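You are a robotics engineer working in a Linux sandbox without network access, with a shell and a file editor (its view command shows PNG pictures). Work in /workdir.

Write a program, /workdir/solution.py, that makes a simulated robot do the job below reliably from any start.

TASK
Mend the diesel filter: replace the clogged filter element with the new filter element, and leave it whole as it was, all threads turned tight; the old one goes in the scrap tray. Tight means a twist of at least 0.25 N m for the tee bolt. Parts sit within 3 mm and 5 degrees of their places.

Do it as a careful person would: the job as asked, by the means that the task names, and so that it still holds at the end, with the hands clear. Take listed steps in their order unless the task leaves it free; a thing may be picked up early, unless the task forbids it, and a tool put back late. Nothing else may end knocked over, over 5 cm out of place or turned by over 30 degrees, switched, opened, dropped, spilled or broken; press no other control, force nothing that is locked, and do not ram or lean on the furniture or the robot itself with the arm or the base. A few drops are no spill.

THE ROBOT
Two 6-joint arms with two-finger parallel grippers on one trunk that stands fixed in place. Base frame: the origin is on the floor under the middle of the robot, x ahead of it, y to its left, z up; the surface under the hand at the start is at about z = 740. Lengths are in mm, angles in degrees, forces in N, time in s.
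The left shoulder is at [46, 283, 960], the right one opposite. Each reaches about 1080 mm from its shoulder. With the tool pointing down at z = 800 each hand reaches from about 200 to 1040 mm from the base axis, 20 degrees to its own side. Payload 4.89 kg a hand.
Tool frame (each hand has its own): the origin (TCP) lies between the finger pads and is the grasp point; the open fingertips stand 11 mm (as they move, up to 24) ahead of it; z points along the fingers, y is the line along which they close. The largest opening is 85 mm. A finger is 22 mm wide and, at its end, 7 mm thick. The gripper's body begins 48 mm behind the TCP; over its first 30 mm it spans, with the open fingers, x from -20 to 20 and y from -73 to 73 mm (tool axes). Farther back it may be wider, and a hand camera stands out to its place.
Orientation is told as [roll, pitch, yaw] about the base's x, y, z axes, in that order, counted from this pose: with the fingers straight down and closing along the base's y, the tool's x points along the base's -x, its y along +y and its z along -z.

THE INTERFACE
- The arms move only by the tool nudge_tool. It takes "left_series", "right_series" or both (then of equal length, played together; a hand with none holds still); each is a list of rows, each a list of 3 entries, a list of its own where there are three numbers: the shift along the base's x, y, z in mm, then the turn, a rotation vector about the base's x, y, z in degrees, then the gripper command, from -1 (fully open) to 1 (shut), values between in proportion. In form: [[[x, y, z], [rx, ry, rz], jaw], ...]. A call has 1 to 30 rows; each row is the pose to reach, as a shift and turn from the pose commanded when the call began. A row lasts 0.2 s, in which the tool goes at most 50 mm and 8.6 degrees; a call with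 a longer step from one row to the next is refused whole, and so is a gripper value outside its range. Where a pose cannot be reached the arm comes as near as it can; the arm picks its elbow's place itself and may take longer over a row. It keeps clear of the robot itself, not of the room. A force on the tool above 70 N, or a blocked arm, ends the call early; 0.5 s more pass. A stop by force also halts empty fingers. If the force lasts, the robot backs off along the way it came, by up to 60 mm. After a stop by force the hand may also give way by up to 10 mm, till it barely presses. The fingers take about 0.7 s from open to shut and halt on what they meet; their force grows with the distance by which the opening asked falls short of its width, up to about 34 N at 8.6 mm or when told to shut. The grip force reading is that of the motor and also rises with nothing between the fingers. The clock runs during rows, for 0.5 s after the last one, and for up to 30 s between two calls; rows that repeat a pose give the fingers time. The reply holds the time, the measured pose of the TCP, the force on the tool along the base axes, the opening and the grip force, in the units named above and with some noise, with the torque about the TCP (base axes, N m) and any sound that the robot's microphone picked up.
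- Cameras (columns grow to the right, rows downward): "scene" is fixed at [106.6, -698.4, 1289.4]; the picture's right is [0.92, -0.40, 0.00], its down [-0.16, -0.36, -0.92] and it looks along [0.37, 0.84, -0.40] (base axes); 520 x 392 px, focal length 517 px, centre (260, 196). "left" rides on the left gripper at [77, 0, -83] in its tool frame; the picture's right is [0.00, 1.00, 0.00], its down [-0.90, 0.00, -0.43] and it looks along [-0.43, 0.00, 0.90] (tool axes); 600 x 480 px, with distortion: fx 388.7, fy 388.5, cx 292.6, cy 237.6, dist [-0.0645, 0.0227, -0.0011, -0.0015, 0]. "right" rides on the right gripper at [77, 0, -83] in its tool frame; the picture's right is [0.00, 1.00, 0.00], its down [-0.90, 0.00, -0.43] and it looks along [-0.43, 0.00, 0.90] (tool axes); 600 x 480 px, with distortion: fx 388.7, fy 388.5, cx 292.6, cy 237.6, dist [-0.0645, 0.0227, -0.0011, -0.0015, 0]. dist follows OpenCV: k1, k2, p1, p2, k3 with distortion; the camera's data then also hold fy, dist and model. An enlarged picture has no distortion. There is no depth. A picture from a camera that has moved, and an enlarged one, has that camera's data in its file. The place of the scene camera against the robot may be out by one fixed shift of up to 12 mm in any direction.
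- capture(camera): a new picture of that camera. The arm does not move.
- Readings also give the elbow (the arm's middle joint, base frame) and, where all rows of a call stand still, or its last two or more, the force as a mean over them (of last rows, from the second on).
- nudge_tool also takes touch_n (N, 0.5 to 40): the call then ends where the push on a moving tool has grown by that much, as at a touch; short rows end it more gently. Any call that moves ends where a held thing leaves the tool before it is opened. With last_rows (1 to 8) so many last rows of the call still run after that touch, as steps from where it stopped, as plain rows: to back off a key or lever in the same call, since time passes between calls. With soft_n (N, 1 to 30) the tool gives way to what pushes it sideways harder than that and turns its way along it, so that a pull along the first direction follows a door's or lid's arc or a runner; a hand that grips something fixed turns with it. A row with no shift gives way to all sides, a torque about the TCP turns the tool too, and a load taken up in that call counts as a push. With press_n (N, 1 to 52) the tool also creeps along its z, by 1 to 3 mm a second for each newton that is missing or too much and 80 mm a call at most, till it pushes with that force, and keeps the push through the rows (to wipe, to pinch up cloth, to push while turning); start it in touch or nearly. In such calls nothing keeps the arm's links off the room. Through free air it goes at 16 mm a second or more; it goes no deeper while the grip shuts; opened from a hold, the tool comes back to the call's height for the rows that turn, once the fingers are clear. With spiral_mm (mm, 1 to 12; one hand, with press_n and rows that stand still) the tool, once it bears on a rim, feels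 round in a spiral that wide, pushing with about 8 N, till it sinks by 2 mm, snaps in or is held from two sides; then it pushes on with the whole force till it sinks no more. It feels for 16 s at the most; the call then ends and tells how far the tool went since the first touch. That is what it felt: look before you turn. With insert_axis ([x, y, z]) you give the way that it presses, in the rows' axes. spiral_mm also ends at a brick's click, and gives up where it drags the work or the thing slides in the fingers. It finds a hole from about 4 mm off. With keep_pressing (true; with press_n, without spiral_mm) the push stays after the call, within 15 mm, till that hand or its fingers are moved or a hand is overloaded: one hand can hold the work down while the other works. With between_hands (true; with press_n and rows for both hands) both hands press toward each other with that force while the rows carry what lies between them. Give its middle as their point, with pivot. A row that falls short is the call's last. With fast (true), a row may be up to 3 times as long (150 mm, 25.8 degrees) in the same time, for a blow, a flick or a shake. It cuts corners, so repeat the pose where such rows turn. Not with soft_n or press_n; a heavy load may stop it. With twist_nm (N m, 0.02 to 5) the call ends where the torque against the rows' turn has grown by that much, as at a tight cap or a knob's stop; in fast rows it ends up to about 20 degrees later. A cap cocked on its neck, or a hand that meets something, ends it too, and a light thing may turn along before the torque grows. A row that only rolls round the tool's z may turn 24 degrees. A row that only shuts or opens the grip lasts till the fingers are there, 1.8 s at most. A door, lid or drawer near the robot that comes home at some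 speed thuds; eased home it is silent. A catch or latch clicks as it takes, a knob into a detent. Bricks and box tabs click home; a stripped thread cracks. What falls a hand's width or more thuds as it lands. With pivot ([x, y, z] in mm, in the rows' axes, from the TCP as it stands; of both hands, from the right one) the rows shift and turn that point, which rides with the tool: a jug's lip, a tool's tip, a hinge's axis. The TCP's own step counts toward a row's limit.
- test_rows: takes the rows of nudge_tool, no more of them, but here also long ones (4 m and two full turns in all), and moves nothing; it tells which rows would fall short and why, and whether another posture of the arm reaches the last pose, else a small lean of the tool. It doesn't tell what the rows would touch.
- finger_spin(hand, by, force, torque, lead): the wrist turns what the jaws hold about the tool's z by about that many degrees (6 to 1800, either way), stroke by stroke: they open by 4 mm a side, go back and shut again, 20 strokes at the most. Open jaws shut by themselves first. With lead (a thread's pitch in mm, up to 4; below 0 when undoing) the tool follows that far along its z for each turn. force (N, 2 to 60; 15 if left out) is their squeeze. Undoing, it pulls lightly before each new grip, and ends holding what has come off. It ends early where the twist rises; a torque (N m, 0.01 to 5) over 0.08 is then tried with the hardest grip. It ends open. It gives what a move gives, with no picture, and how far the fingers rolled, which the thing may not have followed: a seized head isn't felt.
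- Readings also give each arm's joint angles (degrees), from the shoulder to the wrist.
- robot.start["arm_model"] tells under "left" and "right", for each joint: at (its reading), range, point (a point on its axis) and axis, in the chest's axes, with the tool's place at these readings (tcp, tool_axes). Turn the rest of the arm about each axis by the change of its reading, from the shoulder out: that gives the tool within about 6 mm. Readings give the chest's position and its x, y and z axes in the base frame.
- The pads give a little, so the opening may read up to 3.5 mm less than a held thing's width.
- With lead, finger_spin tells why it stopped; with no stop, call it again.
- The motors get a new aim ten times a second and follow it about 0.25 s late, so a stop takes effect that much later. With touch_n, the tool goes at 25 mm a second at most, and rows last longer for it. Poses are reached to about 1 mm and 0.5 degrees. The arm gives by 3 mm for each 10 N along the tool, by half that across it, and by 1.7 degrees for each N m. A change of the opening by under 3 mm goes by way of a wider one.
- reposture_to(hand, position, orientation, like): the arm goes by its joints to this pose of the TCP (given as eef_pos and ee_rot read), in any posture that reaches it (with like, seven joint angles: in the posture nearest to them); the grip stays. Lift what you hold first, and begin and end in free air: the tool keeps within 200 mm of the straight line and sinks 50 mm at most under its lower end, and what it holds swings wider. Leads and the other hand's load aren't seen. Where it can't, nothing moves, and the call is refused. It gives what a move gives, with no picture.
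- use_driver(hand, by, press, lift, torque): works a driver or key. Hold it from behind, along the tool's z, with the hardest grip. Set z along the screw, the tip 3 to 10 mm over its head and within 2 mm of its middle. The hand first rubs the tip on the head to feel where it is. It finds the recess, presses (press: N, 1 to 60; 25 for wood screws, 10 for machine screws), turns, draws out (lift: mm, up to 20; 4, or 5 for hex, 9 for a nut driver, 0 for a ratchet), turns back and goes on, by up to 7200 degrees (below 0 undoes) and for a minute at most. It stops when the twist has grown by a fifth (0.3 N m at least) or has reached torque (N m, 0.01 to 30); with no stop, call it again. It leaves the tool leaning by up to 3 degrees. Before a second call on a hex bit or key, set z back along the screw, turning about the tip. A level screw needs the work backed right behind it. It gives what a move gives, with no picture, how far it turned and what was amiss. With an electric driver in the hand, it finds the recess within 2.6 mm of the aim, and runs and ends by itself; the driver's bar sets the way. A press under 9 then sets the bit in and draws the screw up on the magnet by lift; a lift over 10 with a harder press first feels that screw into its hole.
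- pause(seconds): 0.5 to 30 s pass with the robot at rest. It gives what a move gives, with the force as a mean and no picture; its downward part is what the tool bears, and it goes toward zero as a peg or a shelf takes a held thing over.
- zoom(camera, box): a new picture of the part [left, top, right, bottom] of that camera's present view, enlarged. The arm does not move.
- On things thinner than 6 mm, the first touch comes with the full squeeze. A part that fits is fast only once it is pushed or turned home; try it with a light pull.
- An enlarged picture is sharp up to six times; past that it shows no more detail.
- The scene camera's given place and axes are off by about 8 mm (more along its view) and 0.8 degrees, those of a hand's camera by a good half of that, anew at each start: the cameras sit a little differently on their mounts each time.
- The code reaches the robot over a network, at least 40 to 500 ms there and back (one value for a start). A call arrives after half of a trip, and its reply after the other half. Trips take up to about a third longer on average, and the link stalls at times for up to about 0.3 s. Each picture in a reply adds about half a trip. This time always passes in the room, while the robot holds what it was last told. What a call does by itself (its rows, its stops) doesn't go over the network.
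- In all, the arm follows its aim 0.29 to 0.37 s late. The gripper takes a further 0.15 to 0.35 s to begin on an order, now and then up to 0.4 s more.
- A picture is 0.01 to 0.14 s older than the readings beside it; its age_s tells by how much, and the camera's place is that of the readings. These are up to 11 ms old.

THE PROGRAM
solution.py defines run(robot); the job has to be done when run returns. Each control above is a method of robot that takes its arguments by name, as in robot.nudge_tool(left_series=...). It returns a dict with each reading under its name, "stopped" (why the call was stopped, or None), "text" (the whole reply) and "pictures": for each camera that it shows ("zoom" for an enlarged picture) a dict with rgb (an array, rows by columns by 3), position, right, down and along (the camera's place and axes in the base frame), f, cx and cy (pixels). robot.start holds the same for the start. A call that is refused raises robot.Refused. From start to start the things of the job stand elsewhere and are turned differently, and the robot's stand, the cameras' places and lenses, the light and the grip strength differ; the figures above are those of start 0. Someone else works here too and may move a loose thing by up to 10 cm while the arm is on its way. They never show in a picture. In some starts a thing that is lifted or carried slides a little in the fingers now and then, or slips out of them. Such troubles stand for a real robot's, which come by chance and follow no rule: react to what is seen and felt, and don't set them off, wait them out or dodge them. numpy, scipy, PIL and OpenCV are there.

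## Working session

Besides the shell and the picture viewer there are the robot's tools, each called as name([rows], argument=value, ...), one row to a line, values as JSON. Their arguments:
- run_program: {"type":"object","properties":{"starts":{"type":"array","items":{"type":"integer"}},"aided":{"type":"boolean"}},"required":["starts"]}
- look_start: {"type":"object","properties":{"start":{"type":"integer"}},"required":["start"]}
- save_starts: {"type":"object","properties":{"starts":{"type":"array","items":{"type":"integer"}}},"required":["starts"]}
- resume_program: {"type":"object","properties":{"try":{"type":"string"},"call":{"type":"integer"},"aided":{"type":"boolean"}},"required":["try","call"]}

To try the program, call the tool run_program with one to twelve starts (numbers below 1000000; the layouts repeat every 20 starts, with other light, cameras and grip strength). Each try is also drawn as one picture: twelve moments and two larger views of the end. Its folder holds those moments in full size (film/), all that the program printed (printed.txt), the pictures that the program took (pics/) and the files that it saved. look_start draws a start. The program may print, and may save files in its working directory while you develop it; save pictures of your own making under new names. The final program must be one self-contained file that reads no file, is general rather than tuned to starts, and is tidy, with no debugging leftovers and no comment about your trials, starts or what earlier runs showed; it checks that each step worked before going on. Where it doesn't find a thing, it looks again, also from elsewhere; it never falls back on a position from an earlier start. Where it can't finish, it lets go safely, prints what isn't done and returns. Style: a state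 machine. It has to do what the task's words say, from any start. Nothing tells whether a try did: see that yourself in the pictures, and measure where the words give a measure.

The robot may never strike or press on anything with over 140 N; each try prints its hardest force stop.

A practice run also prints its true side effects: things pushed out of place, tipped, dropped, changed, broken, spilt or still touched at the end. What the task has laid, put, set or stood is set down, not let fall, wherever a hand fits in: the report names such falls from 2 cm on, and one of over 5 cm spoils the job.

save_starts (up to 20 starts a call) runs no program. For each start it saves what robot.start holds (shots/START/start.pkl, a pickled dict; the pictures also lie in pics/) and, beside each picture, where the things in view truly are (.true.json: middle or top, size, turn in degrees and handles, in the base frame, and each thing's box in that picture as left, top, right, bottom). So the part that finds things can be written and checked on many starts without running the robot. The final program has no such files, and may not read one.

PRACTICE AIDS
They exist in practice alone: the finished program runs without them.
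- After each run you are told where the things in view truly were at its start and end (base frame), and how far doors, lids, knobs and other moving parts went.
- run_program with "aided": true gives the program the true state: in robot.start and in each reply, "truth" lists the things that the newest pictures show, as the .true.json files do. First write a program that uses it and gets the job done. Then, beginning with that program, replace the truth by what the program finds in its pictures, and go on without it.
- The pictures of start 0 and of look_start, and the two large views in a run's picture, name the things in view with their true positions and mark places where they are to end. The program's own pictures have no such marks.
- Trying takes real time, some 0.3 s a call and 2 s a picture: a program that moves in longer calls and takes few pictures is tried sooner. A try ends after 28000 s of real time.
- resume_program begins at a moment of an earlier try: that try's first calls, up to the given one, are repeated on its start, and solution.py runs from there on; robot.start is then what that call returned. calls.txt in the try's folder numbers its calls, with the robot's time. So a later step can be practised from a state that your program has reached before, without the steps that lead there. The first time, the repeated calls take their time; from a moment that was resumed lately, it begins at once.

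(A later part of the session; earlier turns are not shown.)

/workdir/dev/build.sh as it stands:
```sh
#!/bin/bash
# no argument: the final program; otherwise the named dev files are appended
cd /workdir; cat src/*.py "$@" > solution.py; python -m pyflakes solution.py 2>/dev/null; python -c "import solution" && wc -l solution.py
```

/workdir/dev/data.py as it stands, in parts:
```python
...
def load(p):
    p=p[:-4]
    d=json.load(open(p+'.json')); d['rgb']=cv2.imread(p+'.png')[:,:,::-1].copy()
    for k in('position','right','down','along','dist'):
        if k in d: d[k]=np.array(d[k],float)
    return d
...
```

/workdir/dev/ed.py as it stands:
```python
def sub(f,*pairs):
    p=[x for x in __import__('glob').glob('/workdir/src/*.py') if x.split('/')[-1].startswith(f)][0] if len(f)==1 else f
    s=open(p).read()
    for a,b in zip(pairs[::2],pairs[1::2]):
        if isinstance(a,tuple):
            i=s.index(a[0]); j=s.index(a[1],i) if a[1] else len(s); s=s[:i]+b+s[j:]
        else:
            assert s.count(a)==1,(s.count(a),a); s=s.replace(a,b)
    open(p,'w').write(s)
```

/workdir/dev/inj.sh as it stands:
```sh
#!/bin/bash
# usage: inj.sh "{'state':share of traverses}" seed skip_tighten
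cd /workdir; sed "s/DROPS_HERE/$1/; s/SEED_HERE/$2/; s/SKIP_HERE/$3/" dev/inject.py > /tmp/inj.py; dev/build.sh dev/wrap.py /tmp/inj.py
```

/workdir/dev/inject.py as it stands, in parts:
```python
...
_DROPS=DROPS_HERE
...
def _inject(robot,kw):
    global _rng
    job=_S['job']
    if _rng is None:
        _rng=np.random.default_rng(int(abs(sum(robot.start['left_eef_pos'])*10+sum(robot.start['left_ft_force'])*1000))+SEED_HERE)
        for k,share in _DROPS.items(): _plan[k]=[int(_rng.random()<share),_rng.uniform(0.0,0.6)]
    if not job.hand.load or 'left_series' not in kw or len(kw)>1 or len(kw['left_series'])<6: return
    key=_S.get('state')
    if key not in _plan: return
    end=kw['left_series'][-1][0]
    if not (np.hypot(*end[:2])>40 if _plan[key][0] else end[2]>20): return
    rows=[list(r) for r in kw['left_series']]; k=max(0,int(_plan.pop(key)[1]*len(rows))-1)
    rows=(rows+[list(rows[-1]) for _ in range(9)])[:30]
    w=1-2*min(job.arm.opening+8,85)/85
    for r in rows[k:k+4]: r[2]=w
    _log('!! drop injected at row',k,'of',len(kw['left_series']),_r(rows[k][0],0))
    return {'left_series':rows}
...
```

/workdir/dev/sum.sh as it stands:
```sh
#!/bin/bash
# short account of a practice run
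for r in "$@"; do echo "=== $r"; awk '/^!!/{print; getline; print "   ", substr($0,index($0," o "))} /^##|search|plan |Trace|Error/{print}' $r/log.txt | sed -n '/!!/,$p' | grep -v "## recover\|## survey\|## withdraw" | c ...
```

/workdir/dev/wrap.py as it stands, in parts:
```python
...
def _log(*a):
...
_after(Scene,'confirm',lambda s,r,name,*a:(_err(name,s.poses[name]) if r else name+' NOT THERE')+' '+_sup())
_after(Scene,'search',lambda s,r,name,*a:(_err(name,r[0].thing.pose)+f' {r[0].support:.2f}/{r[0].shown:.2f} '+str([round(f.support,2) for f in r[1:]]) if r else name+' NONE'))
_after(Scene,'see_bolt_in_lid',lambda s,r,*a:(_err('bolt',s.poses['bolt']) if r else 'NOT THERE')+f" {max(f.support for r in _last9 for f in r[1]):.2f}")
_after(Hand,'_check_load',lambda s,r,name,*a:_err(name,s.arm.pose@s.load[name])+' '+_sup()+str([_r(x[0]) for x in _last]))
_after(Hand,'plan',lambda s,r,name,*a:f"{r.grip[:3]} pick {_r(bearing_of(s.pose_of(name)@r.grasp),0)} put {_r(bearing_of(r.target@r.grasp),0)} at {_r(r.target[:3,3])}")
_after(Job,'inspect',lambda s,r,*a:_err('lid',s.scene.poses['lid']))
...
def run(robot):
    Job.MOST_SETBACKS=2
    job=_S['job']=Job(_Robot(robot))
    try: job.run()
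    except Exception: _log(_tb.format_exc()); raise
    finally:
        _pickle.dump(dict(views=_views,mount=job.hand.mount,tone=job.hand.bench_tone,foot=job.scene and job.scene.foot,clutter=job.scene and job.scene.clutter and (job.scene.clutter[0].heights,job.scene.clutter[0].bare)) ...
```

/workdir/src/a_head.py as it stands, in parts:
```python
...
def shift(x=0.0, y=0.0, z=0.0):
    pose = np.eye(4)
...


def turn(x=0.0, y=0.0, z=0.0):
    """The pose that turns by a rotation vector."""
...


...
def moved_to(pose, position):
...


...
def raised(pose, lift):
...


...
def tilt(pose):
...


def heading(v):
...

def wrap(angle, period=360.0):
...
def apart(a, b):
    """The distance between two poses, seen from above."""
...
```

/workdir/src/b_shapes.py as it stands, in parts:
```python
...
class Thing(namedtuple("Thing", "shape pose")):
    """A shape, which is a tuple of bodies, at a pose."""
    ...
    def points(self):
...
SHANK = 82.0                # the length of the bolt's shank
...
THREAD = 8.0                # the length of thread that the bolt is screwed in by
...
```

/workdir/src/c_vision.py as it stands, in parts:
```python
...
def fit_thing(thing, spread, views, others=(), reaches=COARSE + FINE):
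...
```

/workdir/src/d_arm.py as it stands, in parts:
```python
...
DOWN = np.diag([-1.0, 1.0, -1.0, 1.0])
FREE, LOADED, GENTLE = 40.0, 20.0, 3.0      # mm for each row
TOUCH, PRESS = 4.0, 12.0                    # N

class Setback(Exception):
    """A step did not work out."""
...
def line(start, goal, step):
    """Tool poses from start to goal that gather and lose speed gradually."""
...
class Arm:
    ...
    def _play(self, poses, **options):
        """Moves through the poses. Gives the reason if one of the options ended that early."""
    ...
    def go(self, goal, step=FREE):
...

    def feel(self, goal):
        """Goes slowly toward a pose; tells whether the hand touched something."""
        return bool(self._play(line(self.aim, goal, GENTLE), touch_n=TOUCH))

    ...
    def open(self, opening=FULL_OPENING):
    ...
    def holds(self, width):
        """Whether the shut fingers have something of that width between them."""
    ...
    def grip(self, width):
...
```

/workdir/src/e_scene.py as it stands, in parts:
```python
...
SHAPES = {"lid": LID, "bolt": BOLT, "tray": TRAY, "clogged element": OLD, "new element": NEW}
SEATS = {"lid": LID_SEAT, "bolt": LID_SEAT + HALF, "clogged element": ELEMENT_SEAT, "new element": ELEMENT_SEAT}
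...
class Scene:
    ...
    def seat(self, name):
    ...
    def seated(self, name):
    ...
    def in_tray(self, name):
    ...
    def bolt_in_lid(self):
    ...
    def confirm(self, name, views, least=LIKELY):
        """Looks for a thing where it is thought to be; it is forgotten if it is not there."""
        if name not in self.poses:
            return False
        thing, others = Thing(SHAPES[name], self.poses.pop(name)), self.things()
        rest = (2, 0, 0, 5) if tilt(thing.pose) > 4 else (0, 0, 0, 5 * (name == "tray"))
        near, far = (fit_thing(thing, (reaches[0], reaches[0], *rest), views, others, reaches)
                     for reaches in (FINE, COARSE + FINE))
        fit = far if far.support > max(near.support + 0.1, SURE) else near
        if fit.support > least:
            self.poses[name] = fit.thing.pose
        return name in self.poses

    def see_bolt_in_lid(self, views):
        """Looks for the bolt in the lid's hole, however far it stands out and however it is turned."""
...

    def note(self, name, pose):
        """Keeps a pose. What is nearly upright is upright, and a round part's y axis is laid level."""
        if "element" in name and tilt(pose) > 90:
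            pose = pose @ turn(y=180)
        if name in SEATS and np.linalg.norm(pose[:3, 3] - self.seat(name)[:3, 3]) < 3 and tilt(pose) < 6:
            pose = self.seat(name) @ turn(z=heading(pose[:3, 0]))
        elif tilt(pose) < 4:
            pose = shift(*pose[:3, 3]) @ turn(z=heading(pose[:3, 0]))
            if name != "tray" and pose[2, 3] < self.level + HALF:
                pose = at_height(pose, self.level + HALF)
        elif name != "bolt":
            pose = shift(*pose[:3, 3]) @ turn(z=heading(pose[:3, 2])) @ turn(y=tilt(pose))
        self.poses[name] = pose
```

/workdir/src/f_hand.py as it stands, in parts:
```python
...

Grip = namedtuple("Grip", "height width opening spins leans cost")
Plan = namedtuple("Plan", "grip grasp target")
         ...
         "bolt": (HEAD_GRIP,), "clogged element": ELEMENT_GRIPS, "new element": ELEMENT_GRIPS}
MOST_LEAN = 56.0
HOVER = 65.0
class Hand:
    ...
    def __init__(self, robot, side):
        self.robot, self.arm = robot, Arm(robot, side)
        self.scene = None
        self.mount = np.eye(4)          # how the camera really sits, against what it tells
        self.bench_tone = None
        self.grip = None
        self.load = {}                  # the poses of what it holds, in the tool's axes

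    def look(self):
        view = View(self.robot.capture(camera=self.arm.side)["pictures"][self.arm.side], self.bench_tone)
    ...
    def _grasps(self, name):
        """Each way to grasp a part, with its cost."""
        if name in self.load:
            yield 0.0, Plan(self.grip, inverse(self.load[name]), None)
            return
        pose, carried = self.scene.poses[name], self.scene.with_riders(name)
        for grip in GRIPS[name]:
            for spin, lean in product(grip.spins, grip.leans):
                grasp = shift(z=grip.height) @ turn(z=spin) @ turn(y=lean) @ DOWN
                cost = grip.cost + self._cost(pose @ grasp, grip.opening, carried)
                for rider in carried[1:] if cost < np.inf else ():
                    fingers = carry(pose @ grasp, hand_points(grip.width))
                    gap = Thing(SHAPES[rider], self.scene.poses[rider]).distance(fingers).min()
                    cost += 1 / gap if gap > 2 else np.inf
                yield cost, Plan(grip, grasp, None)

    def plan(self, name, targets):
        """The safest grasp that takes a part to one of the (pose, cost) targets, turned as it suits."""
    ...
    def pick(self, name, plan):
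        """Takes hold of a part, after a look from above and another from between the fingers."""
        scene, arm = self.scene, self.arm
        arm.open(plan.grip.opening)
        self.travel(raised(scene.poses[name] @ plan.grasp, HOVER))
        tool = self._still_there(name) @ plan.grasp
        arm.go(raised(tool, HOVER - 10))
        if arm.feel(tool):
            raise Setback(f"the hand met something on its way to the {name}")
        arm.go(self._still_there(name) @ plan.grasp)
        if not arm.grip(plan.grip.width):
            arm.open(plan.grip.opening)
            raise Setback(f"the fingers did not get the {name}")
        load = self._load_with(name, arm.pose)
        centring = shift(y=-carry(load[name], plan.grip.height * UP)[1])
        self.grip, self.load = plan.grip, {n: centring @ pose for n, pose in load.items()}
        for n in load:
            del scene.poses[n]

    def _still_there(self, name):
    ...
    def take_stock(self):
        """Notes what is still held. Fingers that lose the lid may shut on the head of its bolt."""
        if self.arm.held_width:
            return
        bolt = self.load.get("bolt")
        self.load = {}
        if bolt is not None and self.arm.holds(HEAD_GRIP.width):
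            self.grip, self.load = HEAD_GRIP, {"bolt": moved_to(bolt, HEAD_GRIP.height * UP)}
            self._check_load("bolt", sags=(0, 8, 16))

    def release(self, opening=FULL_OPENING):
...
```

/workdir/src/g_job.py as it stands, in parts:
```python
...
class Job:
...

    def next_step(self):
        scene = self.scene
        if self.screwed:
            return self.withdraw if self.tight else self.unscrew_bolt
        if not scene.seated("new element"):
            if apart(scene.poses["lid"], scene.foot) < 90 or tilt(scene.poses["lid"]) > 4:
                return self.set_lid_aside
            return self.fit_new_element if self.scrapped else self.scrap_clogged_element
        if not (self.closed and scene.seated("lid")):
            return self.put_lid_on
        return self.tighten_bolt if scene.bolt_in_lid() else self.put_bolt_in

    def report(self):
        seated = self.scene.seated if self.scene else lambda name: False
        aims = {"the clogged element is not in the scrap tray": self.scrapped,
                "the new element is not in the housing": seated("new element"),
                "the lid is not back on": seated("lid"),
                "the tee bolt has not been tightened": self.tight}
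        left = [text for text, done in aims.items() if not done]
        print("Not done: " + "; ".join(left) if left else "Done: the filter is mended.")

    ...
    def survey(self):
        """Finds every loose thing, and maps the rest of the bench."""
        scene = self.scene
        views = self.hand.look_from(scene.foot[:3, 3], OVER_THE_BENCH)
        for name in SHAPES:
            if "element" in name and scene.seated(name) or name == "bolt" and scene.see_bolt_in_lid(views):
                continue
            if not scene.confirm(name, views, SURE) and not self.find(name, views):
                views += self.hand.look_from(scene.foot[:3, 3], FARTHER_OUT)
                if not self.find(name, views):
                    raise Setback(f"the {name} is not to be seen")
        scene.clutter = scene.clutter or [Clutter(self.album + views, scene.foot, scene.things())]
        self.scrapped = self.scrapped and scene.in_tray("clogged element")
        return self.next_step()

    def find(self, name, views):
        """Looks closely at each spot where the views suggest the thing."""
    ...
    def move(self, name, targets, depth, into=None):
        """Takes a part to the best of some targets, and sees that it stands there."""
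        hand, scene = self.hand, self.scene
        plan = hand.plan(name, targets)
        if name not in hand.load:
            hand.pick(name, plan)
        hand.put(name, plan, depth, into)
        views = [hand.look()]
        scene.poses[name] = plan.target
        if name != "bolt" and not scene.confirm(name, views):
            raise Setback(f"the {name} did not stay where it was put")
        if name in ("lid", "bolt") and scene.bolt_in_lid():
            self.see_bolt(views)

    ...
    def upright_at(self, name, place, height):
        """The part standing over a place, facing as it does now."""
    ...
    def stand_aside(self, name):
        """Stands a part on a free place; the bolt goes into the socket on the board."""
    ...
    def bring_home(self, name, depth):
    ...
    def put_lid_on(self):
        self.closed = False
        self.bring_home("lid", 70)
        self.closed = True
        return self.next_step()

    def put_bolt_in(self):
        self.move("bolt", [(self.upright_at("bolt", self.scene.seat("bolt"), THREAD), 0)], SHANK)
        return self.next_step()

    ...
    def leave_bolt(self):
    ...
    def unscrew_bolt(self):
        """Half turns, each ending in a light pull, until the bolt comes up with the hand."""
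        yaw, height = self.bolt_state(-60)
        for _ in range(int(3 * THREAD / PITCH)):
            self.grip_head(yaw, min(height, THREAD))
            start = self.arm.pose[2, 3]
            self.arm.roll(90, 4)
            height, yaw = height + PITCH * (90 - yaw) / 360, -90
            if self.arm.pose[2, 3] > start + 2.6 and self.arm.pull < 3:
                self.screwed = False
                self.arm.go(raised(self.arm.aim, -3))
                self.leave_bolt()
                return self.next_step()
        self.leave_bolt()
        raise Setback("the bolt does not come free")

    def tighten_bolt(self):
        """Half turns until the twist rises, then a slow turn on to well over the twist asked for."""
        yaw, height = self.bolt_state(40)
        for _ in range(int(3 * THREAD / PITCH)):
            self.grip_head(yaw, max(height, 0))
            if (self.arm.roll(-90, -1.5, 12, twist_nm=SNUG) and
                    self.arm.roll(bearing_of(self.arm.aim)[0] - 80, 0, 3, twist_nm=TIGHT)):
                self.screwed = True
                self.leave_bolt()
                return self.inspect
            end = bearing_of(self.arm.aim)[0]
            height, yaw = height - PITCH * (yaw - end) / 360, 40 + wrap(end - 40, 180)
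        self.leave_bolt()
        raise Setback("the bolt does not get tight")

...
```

```bash
cd /workdir && sed -i 's/str(\[round(f.support,2) for f in r\[1:\]\])/str(_r([f.support for f in r[1:]],2))/' dev/wrap.py; grep -v test_rows runs/020_start3/log.txt | grep -B9 -A3 "setback" | cut -c1-210 | tail -28; echo; grep -v test_rows runs/020_start10/log.txt | grep -B16 -A8 "plan (27" | cut -c1-260
```

```text
--
130 276.8 6  [570.9, 89.8, 989.1] [0.1, -0.1, -78.6] F [0.7, 0.2, -0.2] T 0.02 o 64.0   
131 picture 23 
    confirm lid [570.7, 90.1, 879.9] tilt 0.0 yaw 11 err [0.7, 0.1, -0.1] true tilt 0 0.88/0.91 0.88/0.91 (0.1s)
132 278.8 4  [570.2, 90.1, 978.9] [0.1, -0.1, -78.6] F [0.8, 0.2, 0.9] T 0.0 o 64.0   
133 283.8 21 {'touch_n': 4.0} [570.9, 90.3, 924.1] [0.1, -0.1, -78.6] F [0.7, -0.7, 0.3] T 0.02 o 64.0   
134 picture 24 
    confirm lid [570.9, 89.4, 879.9] tilt 0.0 yaw 11 err [0.9, -0.6, -0.1] true tilt 0 0.90/0.75 0.88/0.75 (0.1s)
135 286.5 2  [570.8, 90.2, 924.2] [0.1, -0.1, -78.6] F [0.04, -0.17, 0.3] T 0.02 o 33.3   lid[571, 90, 880]y-91t0
136 288.3 7  [571.7, 91.2, 973.2] [0.2, -0.2, -78.6] F [0.3, -1.0, -0.3] T -0.01 o 0.0 : the held thing left the tool;   lid[571, 90, 880]y-93t0 bolt[570, 90, 894]y91t0
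##   setback: the part slipped out of the fingers
## recover
137 pause  
138 293.0 6  [570.9, 91.0, 1020.6] [0.3, -0.3, -78.6] F [-0.5, 0.6, 0.1] T 0.0 o 0.0   
--
158 picture 30 
    confirm lid [571.5, 90.4, 879.9] tilt 0.0 yaw -21 err [0.5, 0.4, -0.1] true tilt 0 0.90/0.90 0.91/0.90 (0.1s)
159 331.4 4  [572.0, 90.7, 978.5] [0.0, 0.0, -80.8] F [0.0, -0.3, 0.2] T 0.03 o 64.0   
160 336.4 21 {'touch_n': 4.0} [571.3, 90.4, 924.0] [0.0, 0.0, -80.8] F [0.2, 0.6, -0.2] T -0.01 o 64.0   
161 picture 31 
    confirm lid [571.5, 89.3, 879.9] tilt 0.0 yaw -21 err [0.5, -0.7, -0.1] true tilt 0 0.92/0.79 0.92/0.79 (0.1s)
162 338.3 4  [570.9, 89.5, 924.1] [0.0, 0.0, -80.8] F [-0.6, -0.6, -0.8] T 0.01 o 64.0   
163 340.1 2  [570.8, 89.5, 924.2] [0.0, 0.0, -80.8] F [-0.35, 0.06, 0.33] T 0.0 o 33.1   
164 341.6 7  [569.9, 89.6, 936.7] [-0.2, 0.0, -80.7] F [0.0, 0.3, -2.4] T 0.0 o 32.6 : the force on the tool passed i  lid[570, 90, 887]y-96t0 bolt[570, 90, 894]y88t0
##   setback: stopped in row 4 (left hand): the force on the tool passed its limit at 70 N (the readings are from after the stop); the commanded pose is now the measured one
## withdraw
165 343.4 30 {'touch_n': 4.0} [570.1, 89.3, 929.7] [-0.3, 0.1, -80.7] F [-0.4, -0.2, -1.9] T -0.02 o 32.6 : the force on the tool changed   lid[570, 90, 880]y-96t0
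166 345.2 1  [570.2, 89.2, 930.0] [-0.2, 0.0, -80.7] F [0.15, 0.11, -0.31] T -0.01 o 85.2   

128 300.1 1  [470.5, 88.9, 970.4] [0.0, 0.2, -60.0] F [-0.14, -0.2, 0.2] T 0.04 o 64.3   
129 302.1 5  [471.0, 89.5, 989.1] [0.1, -0.3, -74.8] F [-0.2, -0.2, 0.7] T -0.02 o 64.3   
130 picture 23 
    confirm lid [470.7, 89.8, 880.6] tilt 0.0 yaw -15 err [0.7, -0.2, 0.6] true tilt 0 0.81/0.93 0.81/0.93 (0.1s)
131 304.4 4  [470.8, 89.1, 980.1] [0.1, -0.2, -74.8] F [0.0, -0.4, 0.5] T -0.01 o 64.3   
132 309.6 21 {'touch_n': 4.0} [471.3, 90.0, 925.2] [0.1, -0.2, -74.8] F [0.0, 0.6, 0.5] T 0.01 o 64.3   
133 picture 24 
    confirm lid [470.8, 88.8, 880.6] tilt 0.0 yaw -15 err [0.8, -1.2, 0.6] true tilt 0 0.93/0.75 0.93/0.75 (0.1s)
134 312.0 4  [471.4, 90.0, 925.2] [0.1, -0.2, -74.8] F [0.6, -0.6, 0.2] T -0.01 o 64.3   
135 314.0 2  [471.0, 89.8, 924.7] [-0.1, 0.0, -74.8] F [-0.83, -0.47, 0.22] T 0.0 o 32.6   lid[471, 90, 880]y-89t0
136 315.9 7  [469.9, 90.3, 951.8] [0.3, 0.0, -74.8] F [-2.0, -0.6, -2.4] T -0.02 o 21.8 : the force on the tool passed i  lid[470, 90, 880]y-80t0 bolt[470, 90, 895]y93t0
##   setback: the part slipped out of the fingers
## recover
137 pause  
138 picture 25 
    _check_load bolt [470.3, 90.2, 895.8] tilt 0.6 yaw -88 err [0.3, 0.2, 0.8] true tilt 0 0.49/0.45 0.50/0.44[[-0.5, 0.1, -8.2, 0.6, 0.7], [-0.7, 0.1, -16.0, 0.4, 0.7]] (0.2s)
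    plan (27, 22, 70) pick [-75.0, 0.0, -0.0] put [-45.0, -0.0, -0.0] at [420.3, 154.6, 834.6] (0.0s)
140 322.1 7  [469.6, 91.2, 1020.0] [0.2, 0.0, -74.8] F [-0.5, -0.6, -1.1] T -0.02 o 21.8   bolt[470, 91, 962]y93t0
141 324.8 8  [420.5, 155.5, 1019.6] [-0.2, -0.2, -44.8] F [0.2, 0.3, -1.4] T 0.02 o 21.8   lid[471, 90, 880]y-80t0 bolt[434, 142, 967]y122t30
142 327.5 9  [419.2, 158.6, 916.0] [-0.2, 0.0, -44.8] F [-10.4, 8.8, 12.8] T 0.01 o 21.0   lid[471, 89, 881]y-80t1 bolt[428, 152, 887]y119t47
143 picture 26 
    _check_load bolt [419.3, 158.3, 860.0] tilt 0.4 yaw -58 err [-8.7, 6.3, -27.0] true tilt 47 0.50/0.44 0.14/0.68[[-0.7, 0.1, -16.0, 0.4, 0.7], [-0.4, -0.1, -5.1, 4.2, -4.5]] (0.1s)
144 329.9 4  [418.1, 156.5, 913.3] [-0.2, 0.0, -44.8] F [-9.8, 8.1, 11.9] T 0.02 o 21.0   bolt[427, 151, 886]y118t48
145 330.9 23 {'touch_n': 4.0} [419.8, 154.8, 909.6] [-0.2, -0.3, -44.8] F [-1.2, 3.4, 1.2] T -0.01 o 7.2 : the force on the tool changed   lid[471, 89, 880]y-81t0 bolt[423, 154, 878]y162t60
##   setback: the part slipped out of the fingers
```

```bash
cd /workdir && cat > /tmp/e.py <<'EOF'
exec(open('dev/ed.py').read())
sub('d','''    def feel(self, goal):
        """Goes slowly toward a pose; tells whether the hand touched something."""
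        return bool(self._play(line(self.aim, goal, GENTLE), touch_n=TOUCH))''','''    def feel(self, goal, force=TOUCH):
        """Goes slowly toward a pose; tells whether something held the hand back."""
        return bool(self._play([*line(self.aim, goal, GENTLE), goal], touch_n=force))''',
'TOUCH, PRESS = 4.0, 12.0                    # N','TOUCH, TUG, PRESS = 4.0, 9.0, 12.0          # N')
sub('e','''        rest = (2, 0, 0, 5) if tilt(thing.pose) > 4 else (0, 0, 0, 5 * (name == "tray"))
        near, far = (fit_thing(thing, (reaches[0], reaches[0], *rest), views, others, reaches)''','''        spin = 5 * (tilt(thing.pose) > 4 or name in ("tray", "bolt"))
        near, far = (fit_thing(thing, (reaches[0], reaches[0], 0, 0, 0, spin), views, others, reaches)''',
('    def note',None),'''    def note(self, name, pose):
        """Keeps a pose. What is nearly seated, upright or on the bench is taken to be so, and a round
        part's y axis is laid level."""
        if "element" in name and tilt(pose) > 90:
            pose = pose @ turn(y=180)
        if name in SEATS and np.linalg.norm(pose[:3, 3] - self.seat(name)[:3, 3]) < 3 and tilt(pose) < 6:
            pose = self.seat(name)
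        elif tilt(pose) < 4:
            pose = shift(*pose[:3, 3]) @ turn(z=heading(pose[:3, 0]))
        elif name != "bolt":
            pose = shift(*pose[:3, 3]) @ turn(z=heading(pose[:3, 2])) @ turn(y=tilt(pose))
        gap = Thing(SHAPES[name], pose).points()[:, 2].min() - self.level
        self.poses[name] = raised(pose, -gap) if gap < 3 else pose
'''.replace('pose = self.seat(name)\n','pose = moved_to(turn(z=heading(pose[:3, 0])), self.seat(name)[:3, 3])\n'))
sub('f',('Grip = namedtuple','MOST_LEAN'),'''# A grip takes a part at a height along its axis, with that point a lead ahead of the TCP. The hand
# may be turned about the axis by any of the spins, and leant from it by any of the leans.
Grip = namedtuple("Grip", "height lead width opening spins leans cost")
Plan = namedtuple("Plan", "grip grasp target")

ROUND, LEANS = range(0, 360, 15), (0, -15, 15, -30, 30, -45, 45, -60, 60, -90, 90)
HEAD_GRIP = Grip(27, 0, 22, 70, (0, 180), (0,), 0)
BAR_GRIP = Grip(9, 18.5, 54, 70, (90, 270), (-45, 45, -52, 52), 1)
BOSS_GRIP = Grip(44, 0, 34, 64, ROUND, (0,), 0)
BODY_GRIP = Grip(-4, 0, 75, 85, ROUND, LEANS, 0.6)
ELEMENT_GRIPS = (Grip(21, 0, 54, 85, ROUND, LEANS, 0), Grip(21, 0, 54, 66, ROUND, LEANS, 0.2))
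GRIPS = {"bolt": (HEAD_GRIP, BAR_GRIP), "lid": (BOSS_GRIP, BODY_GRIP),
         "clogged element": ELEMENT_GRIPS, "new element": ELEMENT_GRIPS}
''','''turn(y=lean) @ DOWN
''','''turn(y=lean) @ shift(z=grip.lead) @ DOWN
''','''        for n in load:
            del scene.poses[n]
''','''        self.origins = {n: scene.poses.pop(n) for n in load}
        rest = arm.aim
        if arm.feel(raised(rest, 2 * THREAD), TUG):
            arm.go(rest, GENTLE)
            self.release(plan.grip.opening)
            raise Setback(f"something holds the {name} back")
''','''        self.load = {}                  # the poses of what it holds, in the tool's axes
''','''        self.load = {}                  # the poses of what it holds, in the tool's axes
        self.origins = {}               # where that was taken from
''','''        """Notes what is still held. Fingers that lose the lid may shut on the head of its bolt."""
        if self.arm.held_width:
            return
        bolt = self.load.get("bolt")
        self.load = {}
        if bolt is not None and self.arm.holds(HEAD_GRIP.width):
''','''        """After a slip, expects the parts back where they came from; but fingers that lose the lid
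        may have shut on the head of its bolt."""
        if self.arm.held_width or not self.load:
            return
        bolt = self.load.get("bolt")
        self.scene.poses.update({name: self.origins[name] for name in self.load})
        self.load = {}
        if bolt is not None and self.arm.holds(HEAD_GRIP.width):
            del self.scene.poses["bolt"]
''')
sub('g',('    def next_step','    def report'),'''    def next_step(self):
        scene = self.scene
        if self.tight:
            return self.withdraw
        if self.closed:
            return self.tighten_bolt if scene.bolt_in_lid() else self.put_bolt_in
        if self.screwed:
            return self.unscrew_bolt
        if scene.seated("new element") and self.scrapped:
            return self.put_lid_on
        if apart(scene.poses["lid"], scene.foot) < 90 or tilt(scene.poses["lid"]) > 4:
            return self.set_lid_aside
        return self.fit_new_element if self.scrapped else self.scrap_clogged_element

''','''            if "element" in name and scene.seated(name) or name == "bolt" and scene.see_bolt_in_lid(views):
                continue
''','''            covered = "element" in name and scene.seated(name) and apart(scene.poses["lid"], scene.foot) < 20
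            if covered or name == "bolt" and scene.see_bolt_in_lid(views):
                continue
''','''        self.scrapped = self.scrapped and scene.in_tray("clogged element")
''','''        self.scrapped = self.scrapped and scene.in_tray("clogged element")
        self.closed = self.closed and scene.seated("lid")
        self.screwed = scene.bolt_in_lid() and apart(scene.poses["bolt"], scene.foot) < 4
''','''                self.screwed = True
                self.leave_bolt()''','''                self.leave_bolt()''',
'''        self.closed = False
        self.bring_home("lid", 70)''','''        self.bring_home("lid", 70)''','''        self.closed = True
''','''        self.closed = self.scene.seated("lid")
''','''"the lid is not back on": seated("lid"),''','''"the lid is not back on": self.closed,''',
'''        seated = self.scene.seated if self.scene else lambda name: False
''','','''seated("new element"),
''','''self.scene and self.scene.seated("new element"),
''',
'''        if name != "bolt" and not scene.confirm(name, views):''','''        if not (name == "bolt" and scene.bolt_in_lid() or scene.confirm(name, views)):''',
'''        self.move("bolt", [(self.upright_at("bolt", self.scene.seat("bolt"), THREAD), 0)], SHANK)
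''','''        if tilt(self.scene.poses["bolt"]) > 20:
            self.stand_aside("bolt")
        else:
            self.move("bolt", [(self.upright_at("bolt", self.scene.seat("bolt"), THREAD), 0)], SHANK)
''')
sub('dev/inject.py',"len(kw['left_series'])<6: return","len(kw['left_series'])<5: return",'''    rows=[list(r)''','''    if _DROPS[key]<0:
        _plan.pop(key); _log('!! bolt catch injected'); z=[0,0,0]; d=job.arm.aim[2,3]-(job.hand.origins['lid'][2,3]+44)
        robot.nudge_tool(left_series=[[[0,0,-d*k/4],z,1] for k in (1,2,3,4,4)])
        robot.nudge_tool(left_series=[[z,z,0]]); robot.nudge_tool(left_series=[[[0,0,11*k],z,0] for k in (1,2,3,4,4)]); robot.nudge_tool(left_series=[[z,z,1]]*2)
        e=end[2]+d-44
        if _DROPS[key]<-1: _plan['recover']=[1,0.1]; _DROPS['recover']=1
        return {'left_series':[[[0,0,e*k/8],z,1] for k in (1,2,3,4,5,6,7,8,8)]}
    rows=[list(r)''')
sub('dev/wrap.py','Job.MOST_SETBACKS=2','Job.MOST_SETBACKS=3','r.grip[:3]','r.grip[:4]')
EOF
python /tmp/e.py; dev/inj.sh "{'set lid aside':0.0,'put lid on':-1}" 0 True
```

```text
1421 solution.py
```

run_program(starts=[3,10,5,14], aided=true)

```text
start 3: the program ran to its end; ended at 373 s after 180 calls; force stops 0; side effects: none; picture: runs/021_start3/film.png
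truly, at the start (base frame, mm): new filter element middle [668.0, 41.0, 776.0], turned -158.0 degrees; filter lid middle [570.0, 90.0, 880.0], turned -90.0 degrees; tee bolt middle [570.0, 90.0, 887.0], turned -90.0 degrees; scrap tray top [420.0, -65.0, 744.0], turned -90.0 degrees; feeder arm middle [409.0, 383.0, 773.0], turned -70.0 degrees; yellow plug middle [548.0, -187.0, 748.0], turned -90.0 degrees; drive shaft middle [405.0, 468.0, 802.0], turned -90.0 degrees; yellow plug middle [548.0, -283.0, 748.0], turned -90.0 degrees; yellow lead middle [435.0, -235.0, 743.0]; red plug middle [548.0, -352.0, 748.0], turned -90.0 degrees; top nut middle [515.0, 425.0, 750.0], turned -90.0 degrees
truly, at the end (base frame, mm): new filter element middle [668.0, 41.0, 776.0], turned -158.0 degrees; filter lid middle [569.0, 90.0, 880.0], turned -90.0 degrees; tee bolt middle [570.0, 90.0, 895.0], turned 95.0 degrees; scrap tray top [420.0, -65.0, 744.0], turned -90.0 degrees; leaflet middle [814.0, 90.0, 873.0], turned -90.0 degrees; red plug middle [548.0, -448.0, 748.0], turned -90.0 degrees; red lead middle [435.0, -400.0, 743.0]
  setback: the part slipped out of the fingers
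  setback: the part slipped out of the fingers
  setback: the part slipped out of the fingers
  setback: the part slipped out of the fingers
  setback: the part slipped out of the fingers
Not done: the clogged element is not in the scrap tray; the new element is not in the housing; the lid is not back on; the tee bolt has not been tightened

start 10: the program ran to its end; ended at 927 s after 386 calls; force stops 0; side effects: none; picture: runs/021_start10/film.png
truly, at the start (base frame, mm): new filter element middle [465.0, -121.0, 776.0], turned 107.0 degrees; filter lid middle [470.0, 90.0, 880.0], turned -90.0 degrees; tee bolt middle [470.0, 90.0, 887.0], turned -90.0 degrees; scrap tray top [320.0, -65.0, 744.0], turned -90.0 degrees; leaflet middle [687.0, 81.0, 873.0], turned -91.0 degrees; wiring chart middle [726.0, -400.0, 873.0], turned -90.0 degrees; jaw crown middle [525.0, 425.0, 750.0], turned -90.0 degrees; top nut middle [415.0, 425.0, 750.0], turned -90.0 degrees; yellow plug middle [448.0, -187.0, 748.0], turned -90.0 degrees; yellow plug middle [448.0, -283.0, 748.0], turned -90.0 degrees; red plug middle [448.0, -352.0, 748.0], turned -90.0 degrees
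truly, at the end (base frame, mm): filter lid middle [470.0, 89.0, 880.0], turned -90.0 degrees; tee bolt middle [420.0, 154.0, 807.0], turned -62.0 degrees; clogged filter element middle [319.0, -66.0, 780.0], turned -86.0 degrees; scrap tray top [320.0, -65.0, 744.0], turned -90.0 degrees; drive shaft middle [305.0, 468.0, 802.0], turned -90.0 degrees; thrust washer middle [305.0, 540.0, 764.0], turned -90.0 degrees; feeder arm middle [309.0, 383.0, 773.0], turned -70.0 degrees; parts block middle [305.0, 465.0, 763.0], turned -90.0 degrees; top nut middle [415.0, 425.0, 750.0], turned -90.0 degrees; red plug middle [448.0, -448.0, 748.0], turned -90.0 degrees; winch gear middle [295.0, 650.0, 747.0], turned -90.0 degrees; jaw crown middle [525.0, 425.0, 750.0], turned -90.0 degrees; roller bearing middle [380.0, 720.0, 752.0], turned -90.0 degrees; red plug middle [448.0, -352.0, 748.0], turned -90.0 degrees; wiring chart middle [726.0, -400.0, 873.0], turned -90.0 degrees
  setback: the part slipped out of the fingers
  setback: the part slipped out of the fingers
  setback: the part slipped out of the fingers
  setback: the part slipped out of the fingers
  setback: the part slipped out of the fingers
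  setback: no safe grasp of the bolt was found
  setback: the bolt is not to be seen
  setback: the bolt is not to be seen
  setback: the bolt is not to be seen
  setback: the bolt is not to be seen
Not done: the tee bolt has not been tightened

start 5: the program ran to its end; ended at 761 s after 347 calls; force stops 0; side effects: none; picture: runs/021_start5/film.png
truly, at the start (base frame, mm): new filter element middle [559.0, -10.0, 776.0], turned -33.0 degrees; filter lid middle [570.0, 190.0, 880.0], turned -90.0 degrees; tee bolt middle [570.0, 190.0, 887.0], turned -90.0 degrees; scrap tray top [420.0, 35.0, 744.0], turned -90.0 degrees; feeder arm middle [409.0, 483.0, 773.0], turned -70.0 degrees; yellow plug middle [548.0, -87.0, 748.0], turned -90.0 degrees; scrap tray middle [420.0, 35.0, 752.0], turned -90.0 degrees; drive shaft middle [405.0, 568.0, 802.0], turned -90.0 degrees; yellow lead middle [435.0, -135.0, 743.0]; yellow plug middle [548.0, -183.0, 748.0], turned -90.0 degrees; top nut middle [515.0, 525.0, 750.0], turned -90.0 degrees; parts block middle [405.0, 565.0, 763.0], turned -90.0 degrees; red plug middle [548.0, -252.0, 748.0], turned -90.0 degrees; jaw crown middle [625.0, 525.0, 750.0], turned -90.0 degrees; thrust washer middle [405.0, 640.0, 764.0], turned -90.0 degrees; red lead middle [435.0, -300.0, 743.0]
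truly, at the end (base frame, mm): filter lid middle [570.0, 190.0, 880.0], turned -89.0 degrees; tee bolt middle [520.0, 258.0, 807.0], turned -64.0 degrees; clogged filter element middle [420.0, 35.0, 780.0], turned -90.0 degrees; scrap tray top [420.0, 35.0, 744.0], turned -90.0 degrees; drive shaft middle [405.0, 568.0, 802.0], turned -90.0 degrees; thrust washer middle [405.0, 640.0, 764.0], turned -90.0 degrees; feeder arm middle [409.0, 483.0, 773.0], turned -70.0 degrees; parts block middle [405.0, 565.0, 763.0], turned -90.0 degrees; top nut middle [515.0, 525.0, 750.0], turned -90.0 degrees; winch gear middle [395.0, 750.0, 747.0], turned -90.0 degrees; jaw crown middle [625.0, 525.0, 750.0], turned -90.0 degrees; roller bearing middle [480.0, 820.0, 752.0], turned -90.0 degrees
  setback: the part slipped out of the fingers
  setback: the part slipped out of the fingers
  setback: no safe grasp of the bolt was found
  setback: the bolt is not to be seen
  setback: the bolt is not to be seen
  setback: the bolt is not to be seen
  setback: the bolt is not to be seen
Not done: the tee bolt has not been tightened

start 14: the program ran to its end; ended at 409 s after 180 calls; force stops 0; side effects: none; picture: runs/021_start14/film.png
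truly, at the start (base frame, mm): new filter element middle [467.0, -71.0, 776.0], turned -112.0 degrees; filter lid middle [470.0, 90.0, 880.0], turned -90.0 degrees; tee bolt middle [470.0, 90.0, 887.0], turned -90.0 degrees; scrap tray top [320.0, -65.0, 744.0], turned -90.0 degrees; leaflet middle [693.0, 85.0, 873.0], turned -98.0 degrees; jaw crown middle [525.0, 425.0, 750.0], turned -90.0 degrees; leaflet middle [714.0, 595.0, 873.0], turned -90.0 degrees; yellow plug middle [448.0, -187.0, 748.0], turned -90.0 degrees; yellow plug middle [448.0, -283.0, 748.0], turned -90.0 degrees
truly, at the end (base frame, mm): new filter element middle [467.0, -71.0, 776.0], turned -112.0 degrees; filter lid middle [469.0, 90.0, 880.0], turned -87.0 degrees; tee bolt middle [470.0, 90.0, 895.0], turned 91.0 degrees; scrap tray top [320.0, -65.0, 744.0], turned -90.0 degrees; leaflet middle [693.0, 85.0, 873.0], turned -98.0 degrees; red plug middle [448.0, -448.0, 748.0], turned -90.0 degrees; red plug middle [448.0, -352.0, 748.0], turned -90.0 degrees; wiring chart middle [726.0, -400.0, 873.0], turned -90.0 degrees; red lead middle [335.0, -400.0, 743.0]
  setback: the part slipped out of the fingers
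  setback: the part slipped out of the fingers
  setback: the part slipped out of the fingers
  setback: the part slipped out of the fingers
  setback: the part slipped out of the fingers
Not done: the clogged element is not in the scrap tray; the new element is not in the housing; the lid is not back on; the tee bolt has not been tightened
```

```bash
cd /workdir; dev/sum.sh runs/021_* | grep -v "plan (21\|plan (44"
```

```text
=== runs/021_start10
!! drop injected at row 2 of 7 [0.0, 0.0, 31.0]
     o 0.0   lid[470, 90, 880]y-90t0 bolt[470, 90, 895]y93t0
##   setback: the part slipped out of the fingers
## unscrew bolt
##   setback: the part slipped out of the fingers
## unscrew bolt
##   setback: the part slipped out of the fingers
## unscrew bolt
##   setback: the part slipped out of the fingers
## unscrew bolt
## set lid aside
## scrap clogged element
## fit new element
## put lid on
!! bolt catch injected
     o 22.0   lid[470, 269, 776]y-90t0 bolt[471, 269, 929]y-115t1
##   setback: the part slipped out of the fingers
    plan (27, 0, 22, 70) pick [60.0, 0.0, 0.0] put [105.0, -0.0, -0.0] at [420.3, 154.7, 834.4] (0.0s)
    search bolt [451.7, 94.9, 813.6] tilt 11.9 yaw 12 err [31.7, -59.1, 6.6] true tilt 4 0.54/0.52 [0.46, 0.38, 0.33] (10.5s)
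    search bolt [469.9, 101.3, 821.0] tilt 7.7 yaw 26 err [49.9, -52.7, 14.0] true tilt 4 0.72/0.59 [0.56, 0.55] (5.1s)
## put lid on
## put bolt in
##   setback: no safe grasp of the bolt was found
    search bolt NONE (10.8s)
    search bolt NONE (22.8s)
##   setback: the bolt is not to be seen
    search bolt NONE (7.8s)
    search bolt NONE (18.7s)
##   setback: the bolt is not to be seen
    search bolt NONE (9.3s)
    search bolt NONE (18.5s)
##   setback: the bolt is not to be seen
    search bolt NONE (7.9s)
    search bolt NONE (17.6s)
##   setback: the bolt is not to be seen
## Not done: the tee bolt has not been tightened
=== runs/021_start14
!! drop injected at row 0 of 7 [0.0, 0.0, 5.0]
     o 0.0   lid[469, 90, 880]y-87t0 bolt[470, 90, 895]y89t0
##   setback: the part slipped out of the fingers
## unscrew bolt
##   setback: the part slipped out of the fingers
## unscrew bolt
##   setback: the part slipped out of the fingers
## unscrew bolt
##   setback: the part slipped out of the fingers
## unscrew bolt
##   setback: the part slipped out of the fingers
## Not done: the clogged element is not in the scrap tray; the new element is not in the housing; the lid is not back on; the tee bolt has not been tightened
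=== runs/021_start3
!! drop injected at row 2 of 7 [0.0, 0.0, 31.0]
     o 0.1   lid[569, 90, 880]y-90t0 bolt[570, 90, 895]y93t0
##   setback: the part slipped out of the fingers
## unscrew bolt
##   setback: the part slipped out of the fingers
## unscrew bolt
##   setback: the part slipped out of the fingers
## unscrew bolt
##   setback: the part slipped out of the fingers
## unscrew bolt
##   setback: the part slipped out of the fingers
## Not done: the clogged element is not in the scrap tray; the new element is not in the housing; the lid is not back on; the tee bolt has not been tightened
=== runs/021_start5
!! drop injected at row 2 of 7 [0.0, 0.0, 31.0]
     o 0.3   lid[570, 189, 880]y-90t0 bolt[570, 190, 895]y88t0
##   setback: the part slipped out of the fingers
## unscrew bolt
## set lid aside
## scrap clogged element
## fit new element
## put lid on
!! bolt catch injected
     o 21.9   lid[570, 369, 776]y-89t0 bolt[569, 370, 930]y-114t0
##   setback: the part slipped out of the fingers
    plan (27, 0, 22, 70) pick [60.0, 0.0, 0.0] put [105.0, -0.0, -0.0] at [520.4, 254.8, 834.1] (0.0s)
    search bolt [584.3, 182.7, 766.5] tilt 79.5 yaw 52 err [64.3, -75.3, -40.5] true tilt 3 0.53/0.31 [0.49] (10.9s)
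    search bolt [558.8, 186.1, 866.3] tilt 8.1 yaw -3 err [38.8, -71.9, 59.3] true tilt 3 0.39/1.00 [] (3.1s)
    search bolt [548.6, 183.9, 833.0] tilt 20.3 yaw -37 err [28.6, -74.1, 26.0] true tilt 3 0.73/0.36 [0.53] (2.7s)
## put lid on
## put bolt in
##   setback: no safe grasp of the bolt was found
    search bolt [531.5, 217.2, 777.2] tilt 94.8 yaw -164 err [11.5, -40.8, -29.8] true tilt 3 0.33/0.87 [] (10.5s)
    search bolt [523.7, 225.9, 852.4] tilt 89.1 yaw 11 err [3.7, -32.1, 45.4] true tilt 3 0.33/0.98 [] (2.6s)
    search bolt NONE (23.1s)
##   setback: the bolt is not to be seen
    search bolt NONE (10.7s)
    search bolt NONE (23.4s)
##   setback: the bolt is not to be seen
    search bolt NONE (10.5s)
    search bolt NONE (19.5s)
##   setback: the bolt is not to be seen
    search bolt NONE (8.3s)
    search bolt NONE (19.9s)
##   setback: the bolt is not to be seen
## Not done: the tee bolt has not been tightened
```

```bash
cd /workdir && for s in 14 3; do sed -n '/!!/,$p' runs/021_start$s/log.txt | grep -B4 "setback" | cut -c1-200 | sed -n 5,15p; done; sed -n '/!!/,$p' runs/021_start5/log.txt | grep -A9 "## unscrew" | cut -c1-200;  sed -n '/!! bolt/,$p' runs/021_start5/log.txt | grep -v "test_rows" | cut -c1-230 | head -42
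```

```text
123 287.9 15  [469.6, 90.5, 986.0] [0.1, 0.0, -91.7] F [0.2, -0.4, -0.1] T 0.07 o 70.0   
124 291.8 15 {'touch_n': 4.0} [470.7, 90.0, 951.1] [0.1, 0.0, -91.7] F [-0.2, 0.1, 0.1] T -0.01 o 70.0   
125 293.9 2  [470.1, 89.9, 951.2] [-0.1, 0.0, -91.7] F [-1.57, 0.14, 0.29] T 0.0 o 22.1   
126 296.6 11  [487.1, 104.4, 959.8] [-1.5, -2.8, 65.6] F [2.1, 0.9, 0.9] T 0.01 o 0.4 ): the held thing left the tool;  bolt[470, 90, 895]y91t0
##   setback: the part slipped out of the fingers
--
141 324.8 15  [468.9, 90.4, 985.7] [0.0, 0.1, -89.7] F [-0.1, -0.2, 1.0] T 0.0 o 70.1   
142 328.7 15 {'touch_n': 4.0} [468.6, 90.3, 952.4] [0.0, 0.1, -89.7] F [0.2, -0.3, 0.4] T -0.01 o 70.1   
143 330.9 2  [469.9, 90.4, 952.7] [0.1, 0.1, -89.9] F [2.42, -0.13, 0.02] T -0.01 o 21.8   
144 333.5 10  [486.7, 104.5, 960.5] [-2.0, -2.6, 68.9] F [5.3, 0.5, 0.3] T 0.01 o 0.0 : the held thing left the tool;   
##   setback: the part slipped out of the fingers
124 265.5 15  [569.9, 90.5, 986.7] [0.0, 0.0, -89.8] F [0.0, -0.7, 0.5] T 0.0 o 70.1   
125 269.3 15 {'touch_n': 4.0} [570.7, 90.0, 951.0] [0.0, 0.0, -89.7] F [0.8, 0.4, -0.3] T 0.03 o 70.1   
126 271.4 2  [570.3, 89.9, 951.0] [-0.1, 0.0, -89.7] F [-1.25, -0.03, 0.0] T 0.01 o 22.1   
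127 273.9 10  [586.5, 105.2, 959.4] [-1.5, -2.6, 67.0] F [0.9, 1.1, 0.1] T 0.02 o 0.2 : the held thing left the tool;   bolt[570, 90, 895]y95t0
##   setback: the part slipped out of the fingers
--
141 297.2 14  [569.9, 89.4, 986.3] [0.1, 0.1, -86.1] F [0.4, -0.8, -0.7] T -0.02 o 70.5   
142 301.0 15 {'touch_n': 4.0} [570.3, 90.0, 951.1] [0.1, 0.1, -86.1] F [-0.2, -0.3, 0.8] T 0.02 o 70.5   
143 303.0 2  [570.0, 90.0, 951.2] [0.0, 0.2, -86.1] F [-1.05, 0.1, 0.02] T 0.03 o 22.0   
144 305.4 10  [585.7, 105.8, 959.6] [-1.4, -2.4, 67.2] F [1.4, 1.3, -0.2] T 0.01 o 0.2 : the held thing left the tool;   
##   setback: the part slipped out of the fingers
## unscrew bolt
122 254.4 1  [450.6, -30.8, 1132.0] [0.0, 0.1, 0.0] F [0.06, -0.11, -0.24] T 0.01 o 70.2   
123 258.2 15  [570.8, 189.5, 986.2] [0.0, -0.1, -90.9] F [-0.6, 0.1, -0.2] T -0.02 o 70.2   
124 261.9 15 {'touch_n': 4.0} [569.6, 190.0, 951.3] [0.0, -0.1, -90.9] F [-0.4, -0.1, 0.3] T -0.01 o 70.2   
125 264.0 2  [570.0, 190.0, 951.4] [0.0, -0.1, -90.9] F [0.83, 0.07, 0.04] T -0.01 o 21.8   
126 267.0 11  [570.8, 190.5, 955.3] [0.2, 0.0, 90.1] F [-0.45, 0.24, -0.98] T 0.04 o 21.8   lid[570, 190, 880]y-89t0 bolt[570, 189, 898]y-114t0
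127 268.5 4  [570.3, 190.8, 951.6] [0.1, -0.2, 90.1] F [-0.8, 2.4, 0.5] T 0.01 o 21.8   bolt[570, 190, 895]y-114t1
128 270.1 1  [570.1, 189.6, 951.9] [0.1, -0.2, 90.1] F [-0.21, 0.96, 0.22] T -0.04 o 69.8   bolt[570, 190, 894]y-114t0
129 272.2 7  [569.2, 190.4, 1016.2] [0.1, -0.2, 90.1] F [0.4, 0.1, -0.6] T -0.01 o 69.8   
130 picture 21 
!! bolt catch injected
195 402.8 9  [569.7, 369.3, 1001.6] [-0.1, -0.1, 60.2] F [0.6, 0.1, -2.0] T -0.01 o 21.9   lid[570, 369, 776]y-89t0 bolt[569, 370, 930]y-114t0
##   setback: the part slipped out of the fingers
## recover
196 pause  
197 picture 37 
    _check_load bolt [570.3, 370.2, 929.6] tilt 0.3 yaw 66 err [1.3, 0.2, -0.4] true tilt 0 0.81/0.81 0.81/0.81[[-0.8, 0.2, 8.0, -0.3, -0.2], [-0.8, 0.2, 0.1, -0.3, -0.2]] (0.3s)
    plan (27, 0, 22, 70) pick [60.0, 0.0, 0.0] put [105.0, -0.0, -0.0] at [520.4, 254.8, 834.1] (0.0s)
199 408.6 10  [520.5, 252.8, 957.5] [0.0, 0.3, 104.8] F [0.1, 0.9, -1.0] T -0.01 o 21.9   bolt[520, 253, 885]y-69t1
200 410.4 5  [520.4, 253.9, 927.3] [0.0, 0.3, 104.8] F [0.3, 0.2, -1.3] T 0.02 o 21.9   bolt[520, 254, 855]y-69t1
201 picture 38 
    _check_load bolt [520.2, 254.6, 855.3] tilt 0.2 yaw 111 err [0.2, 0.6, 0.3] true tilt 1 0.81/0.81 0.71/0.81[[-0.8, 0.2, 0.1, -0.3, -0.2], [-0.1, 0.0, -0.0, 0.0, 0.0]] (0.1s)
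202 415.3 24 {'touch_n': 4.0} [521.0, 254.3, 879.0] [0.0, 0.3, 104.8] F [-0.4, -0.3, 1.0] T 0.01 o 21.6 ): the force on the tool changed  bolt[520, 255, 807]y-69t1
203 432.7 2 {'press_n': 12.0, 'spiral_mm': 7, 'insert_axis': [0, 0, -1]} [518.1, 259.9, 875.9] [0.3, 0.4, 104.7] F [0.5, 0.46, 6.39] T -0.03 o 21.6   bolt[520, 258, 807]y-64t3
204 435.0 1  [518.1, 260.0, 876.0] [0.2, 0.4, 104.7] F [-0.05, -0.18, 0.12] T 0.01 o 70.7   
205 437.4 8  [517.4, 259.9, 952.2] [-0.3, 0.3, 104.7] F [0.7, 0.0, 0.1] T -0.01 o 70.7   
206 picture 39 
    confirm bolt [518.1, 260.6, 805.1] tilt 0.0 yaw 117 err [-1.9, 2.6, -1.9] true tilt 3 0.43/0.78 0.80/0.77 (0.1s)
207 439.8 7  [517.4, 259.9, 1018.8] [-0.3, 0.3, 104.7] F [0.0, -0.1, 0.0] T 0.0 o 70.7   
208 441.3 1  [517.4, 259.9, 1018.8] [-0.3, 0.3, 104.7] F [0.14, 0.24, 0.0] T -0.01 o 84.9   
## survey
210 445.5 17  [460.8, 410.3, 1128.4] [-0.3, -0.1, 0.1] F [-0.3, 0.0, -0.6] T 0.02 o 84.9   
211 picture 40 
213 448.3 9  [429.7, 189.0, 1129.7] [-0.3, -0.1, 0.1] F [1.1, 0.2, 0.3] T 0.0 o 84.9   
214 picture 41 
216 451.1 9  [449.8, -30.6, 1128.2] [-0.3, -0.1, 0.1] F [0.0, 0.7, 0.4] T 0.01 o 84.9   
217 picture 42 
    confirm lid [570.9, 369.1, 776.1] tilt 0.0 yaw 0 err [0.9, 0.1, 0.1] true tilt 0 0.96/0.64 0.96/0.64 (0.3s)
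    see_bolt_in_lid NOT THERE 0.01 (1.0s)
    confirm bolt NOT THERE 0.01/0.49 0.01/0.55 (0.0s)
    search bolt [584.3, 182.7, 766.5] tilt 79.5 yaw 52 err [64.3, -75.3, -40.5] true tilt 3 0.53/0.31 [0.49] (10.9s)
219 466.7 12  [607.7, 199.1, 969.3] [-0.2, 0.0, 59.9] F [-0.5, 0.5, 0.5] T -0.02 o 84.9   
220 picture 43 
222 471.6 19  [608.0, 199.8, 969.3] [-0.1, -0.2, -60.0] F [0.0, 0.3, -0.8] T 0.01 o 84.9   
223 picture 44 
    search bolt [558.8, 186.1, 866.3] tilt 8.1 yaw -3 err [38.8, -71.9, 59.3] true tilt 3 0.39/1.00 [] (3.1s)
225 479.5 19  [557.8, 185.5, 969.1] [0.0, -0.2, 60.0] F [-0.3, -0.4, -0.2] T 0.04 o 84.9   
226 picture 45 
228 484.3 19  [557.5, 185.5, 969.6] [-0.1, -0.2, -60.3] F [-0.6, 0.0, 0.3] T -0.02 o 84.9   
229 picture 46 
    search bolt [548.6, 183.9, 833.0] tilt 20.3 yaw -37 err [28.6, -74.1, 26.0] true tilt 3 0.73/0.36 [0.53] (2.7s)
    confirm tray [420.6, 33.9, 752.1] tilt 0.0 yaw 0 err [0.6, -1.1, 0.1] true tilt 0 0.69/0.75 0.83/0.76 (0.2s)
```

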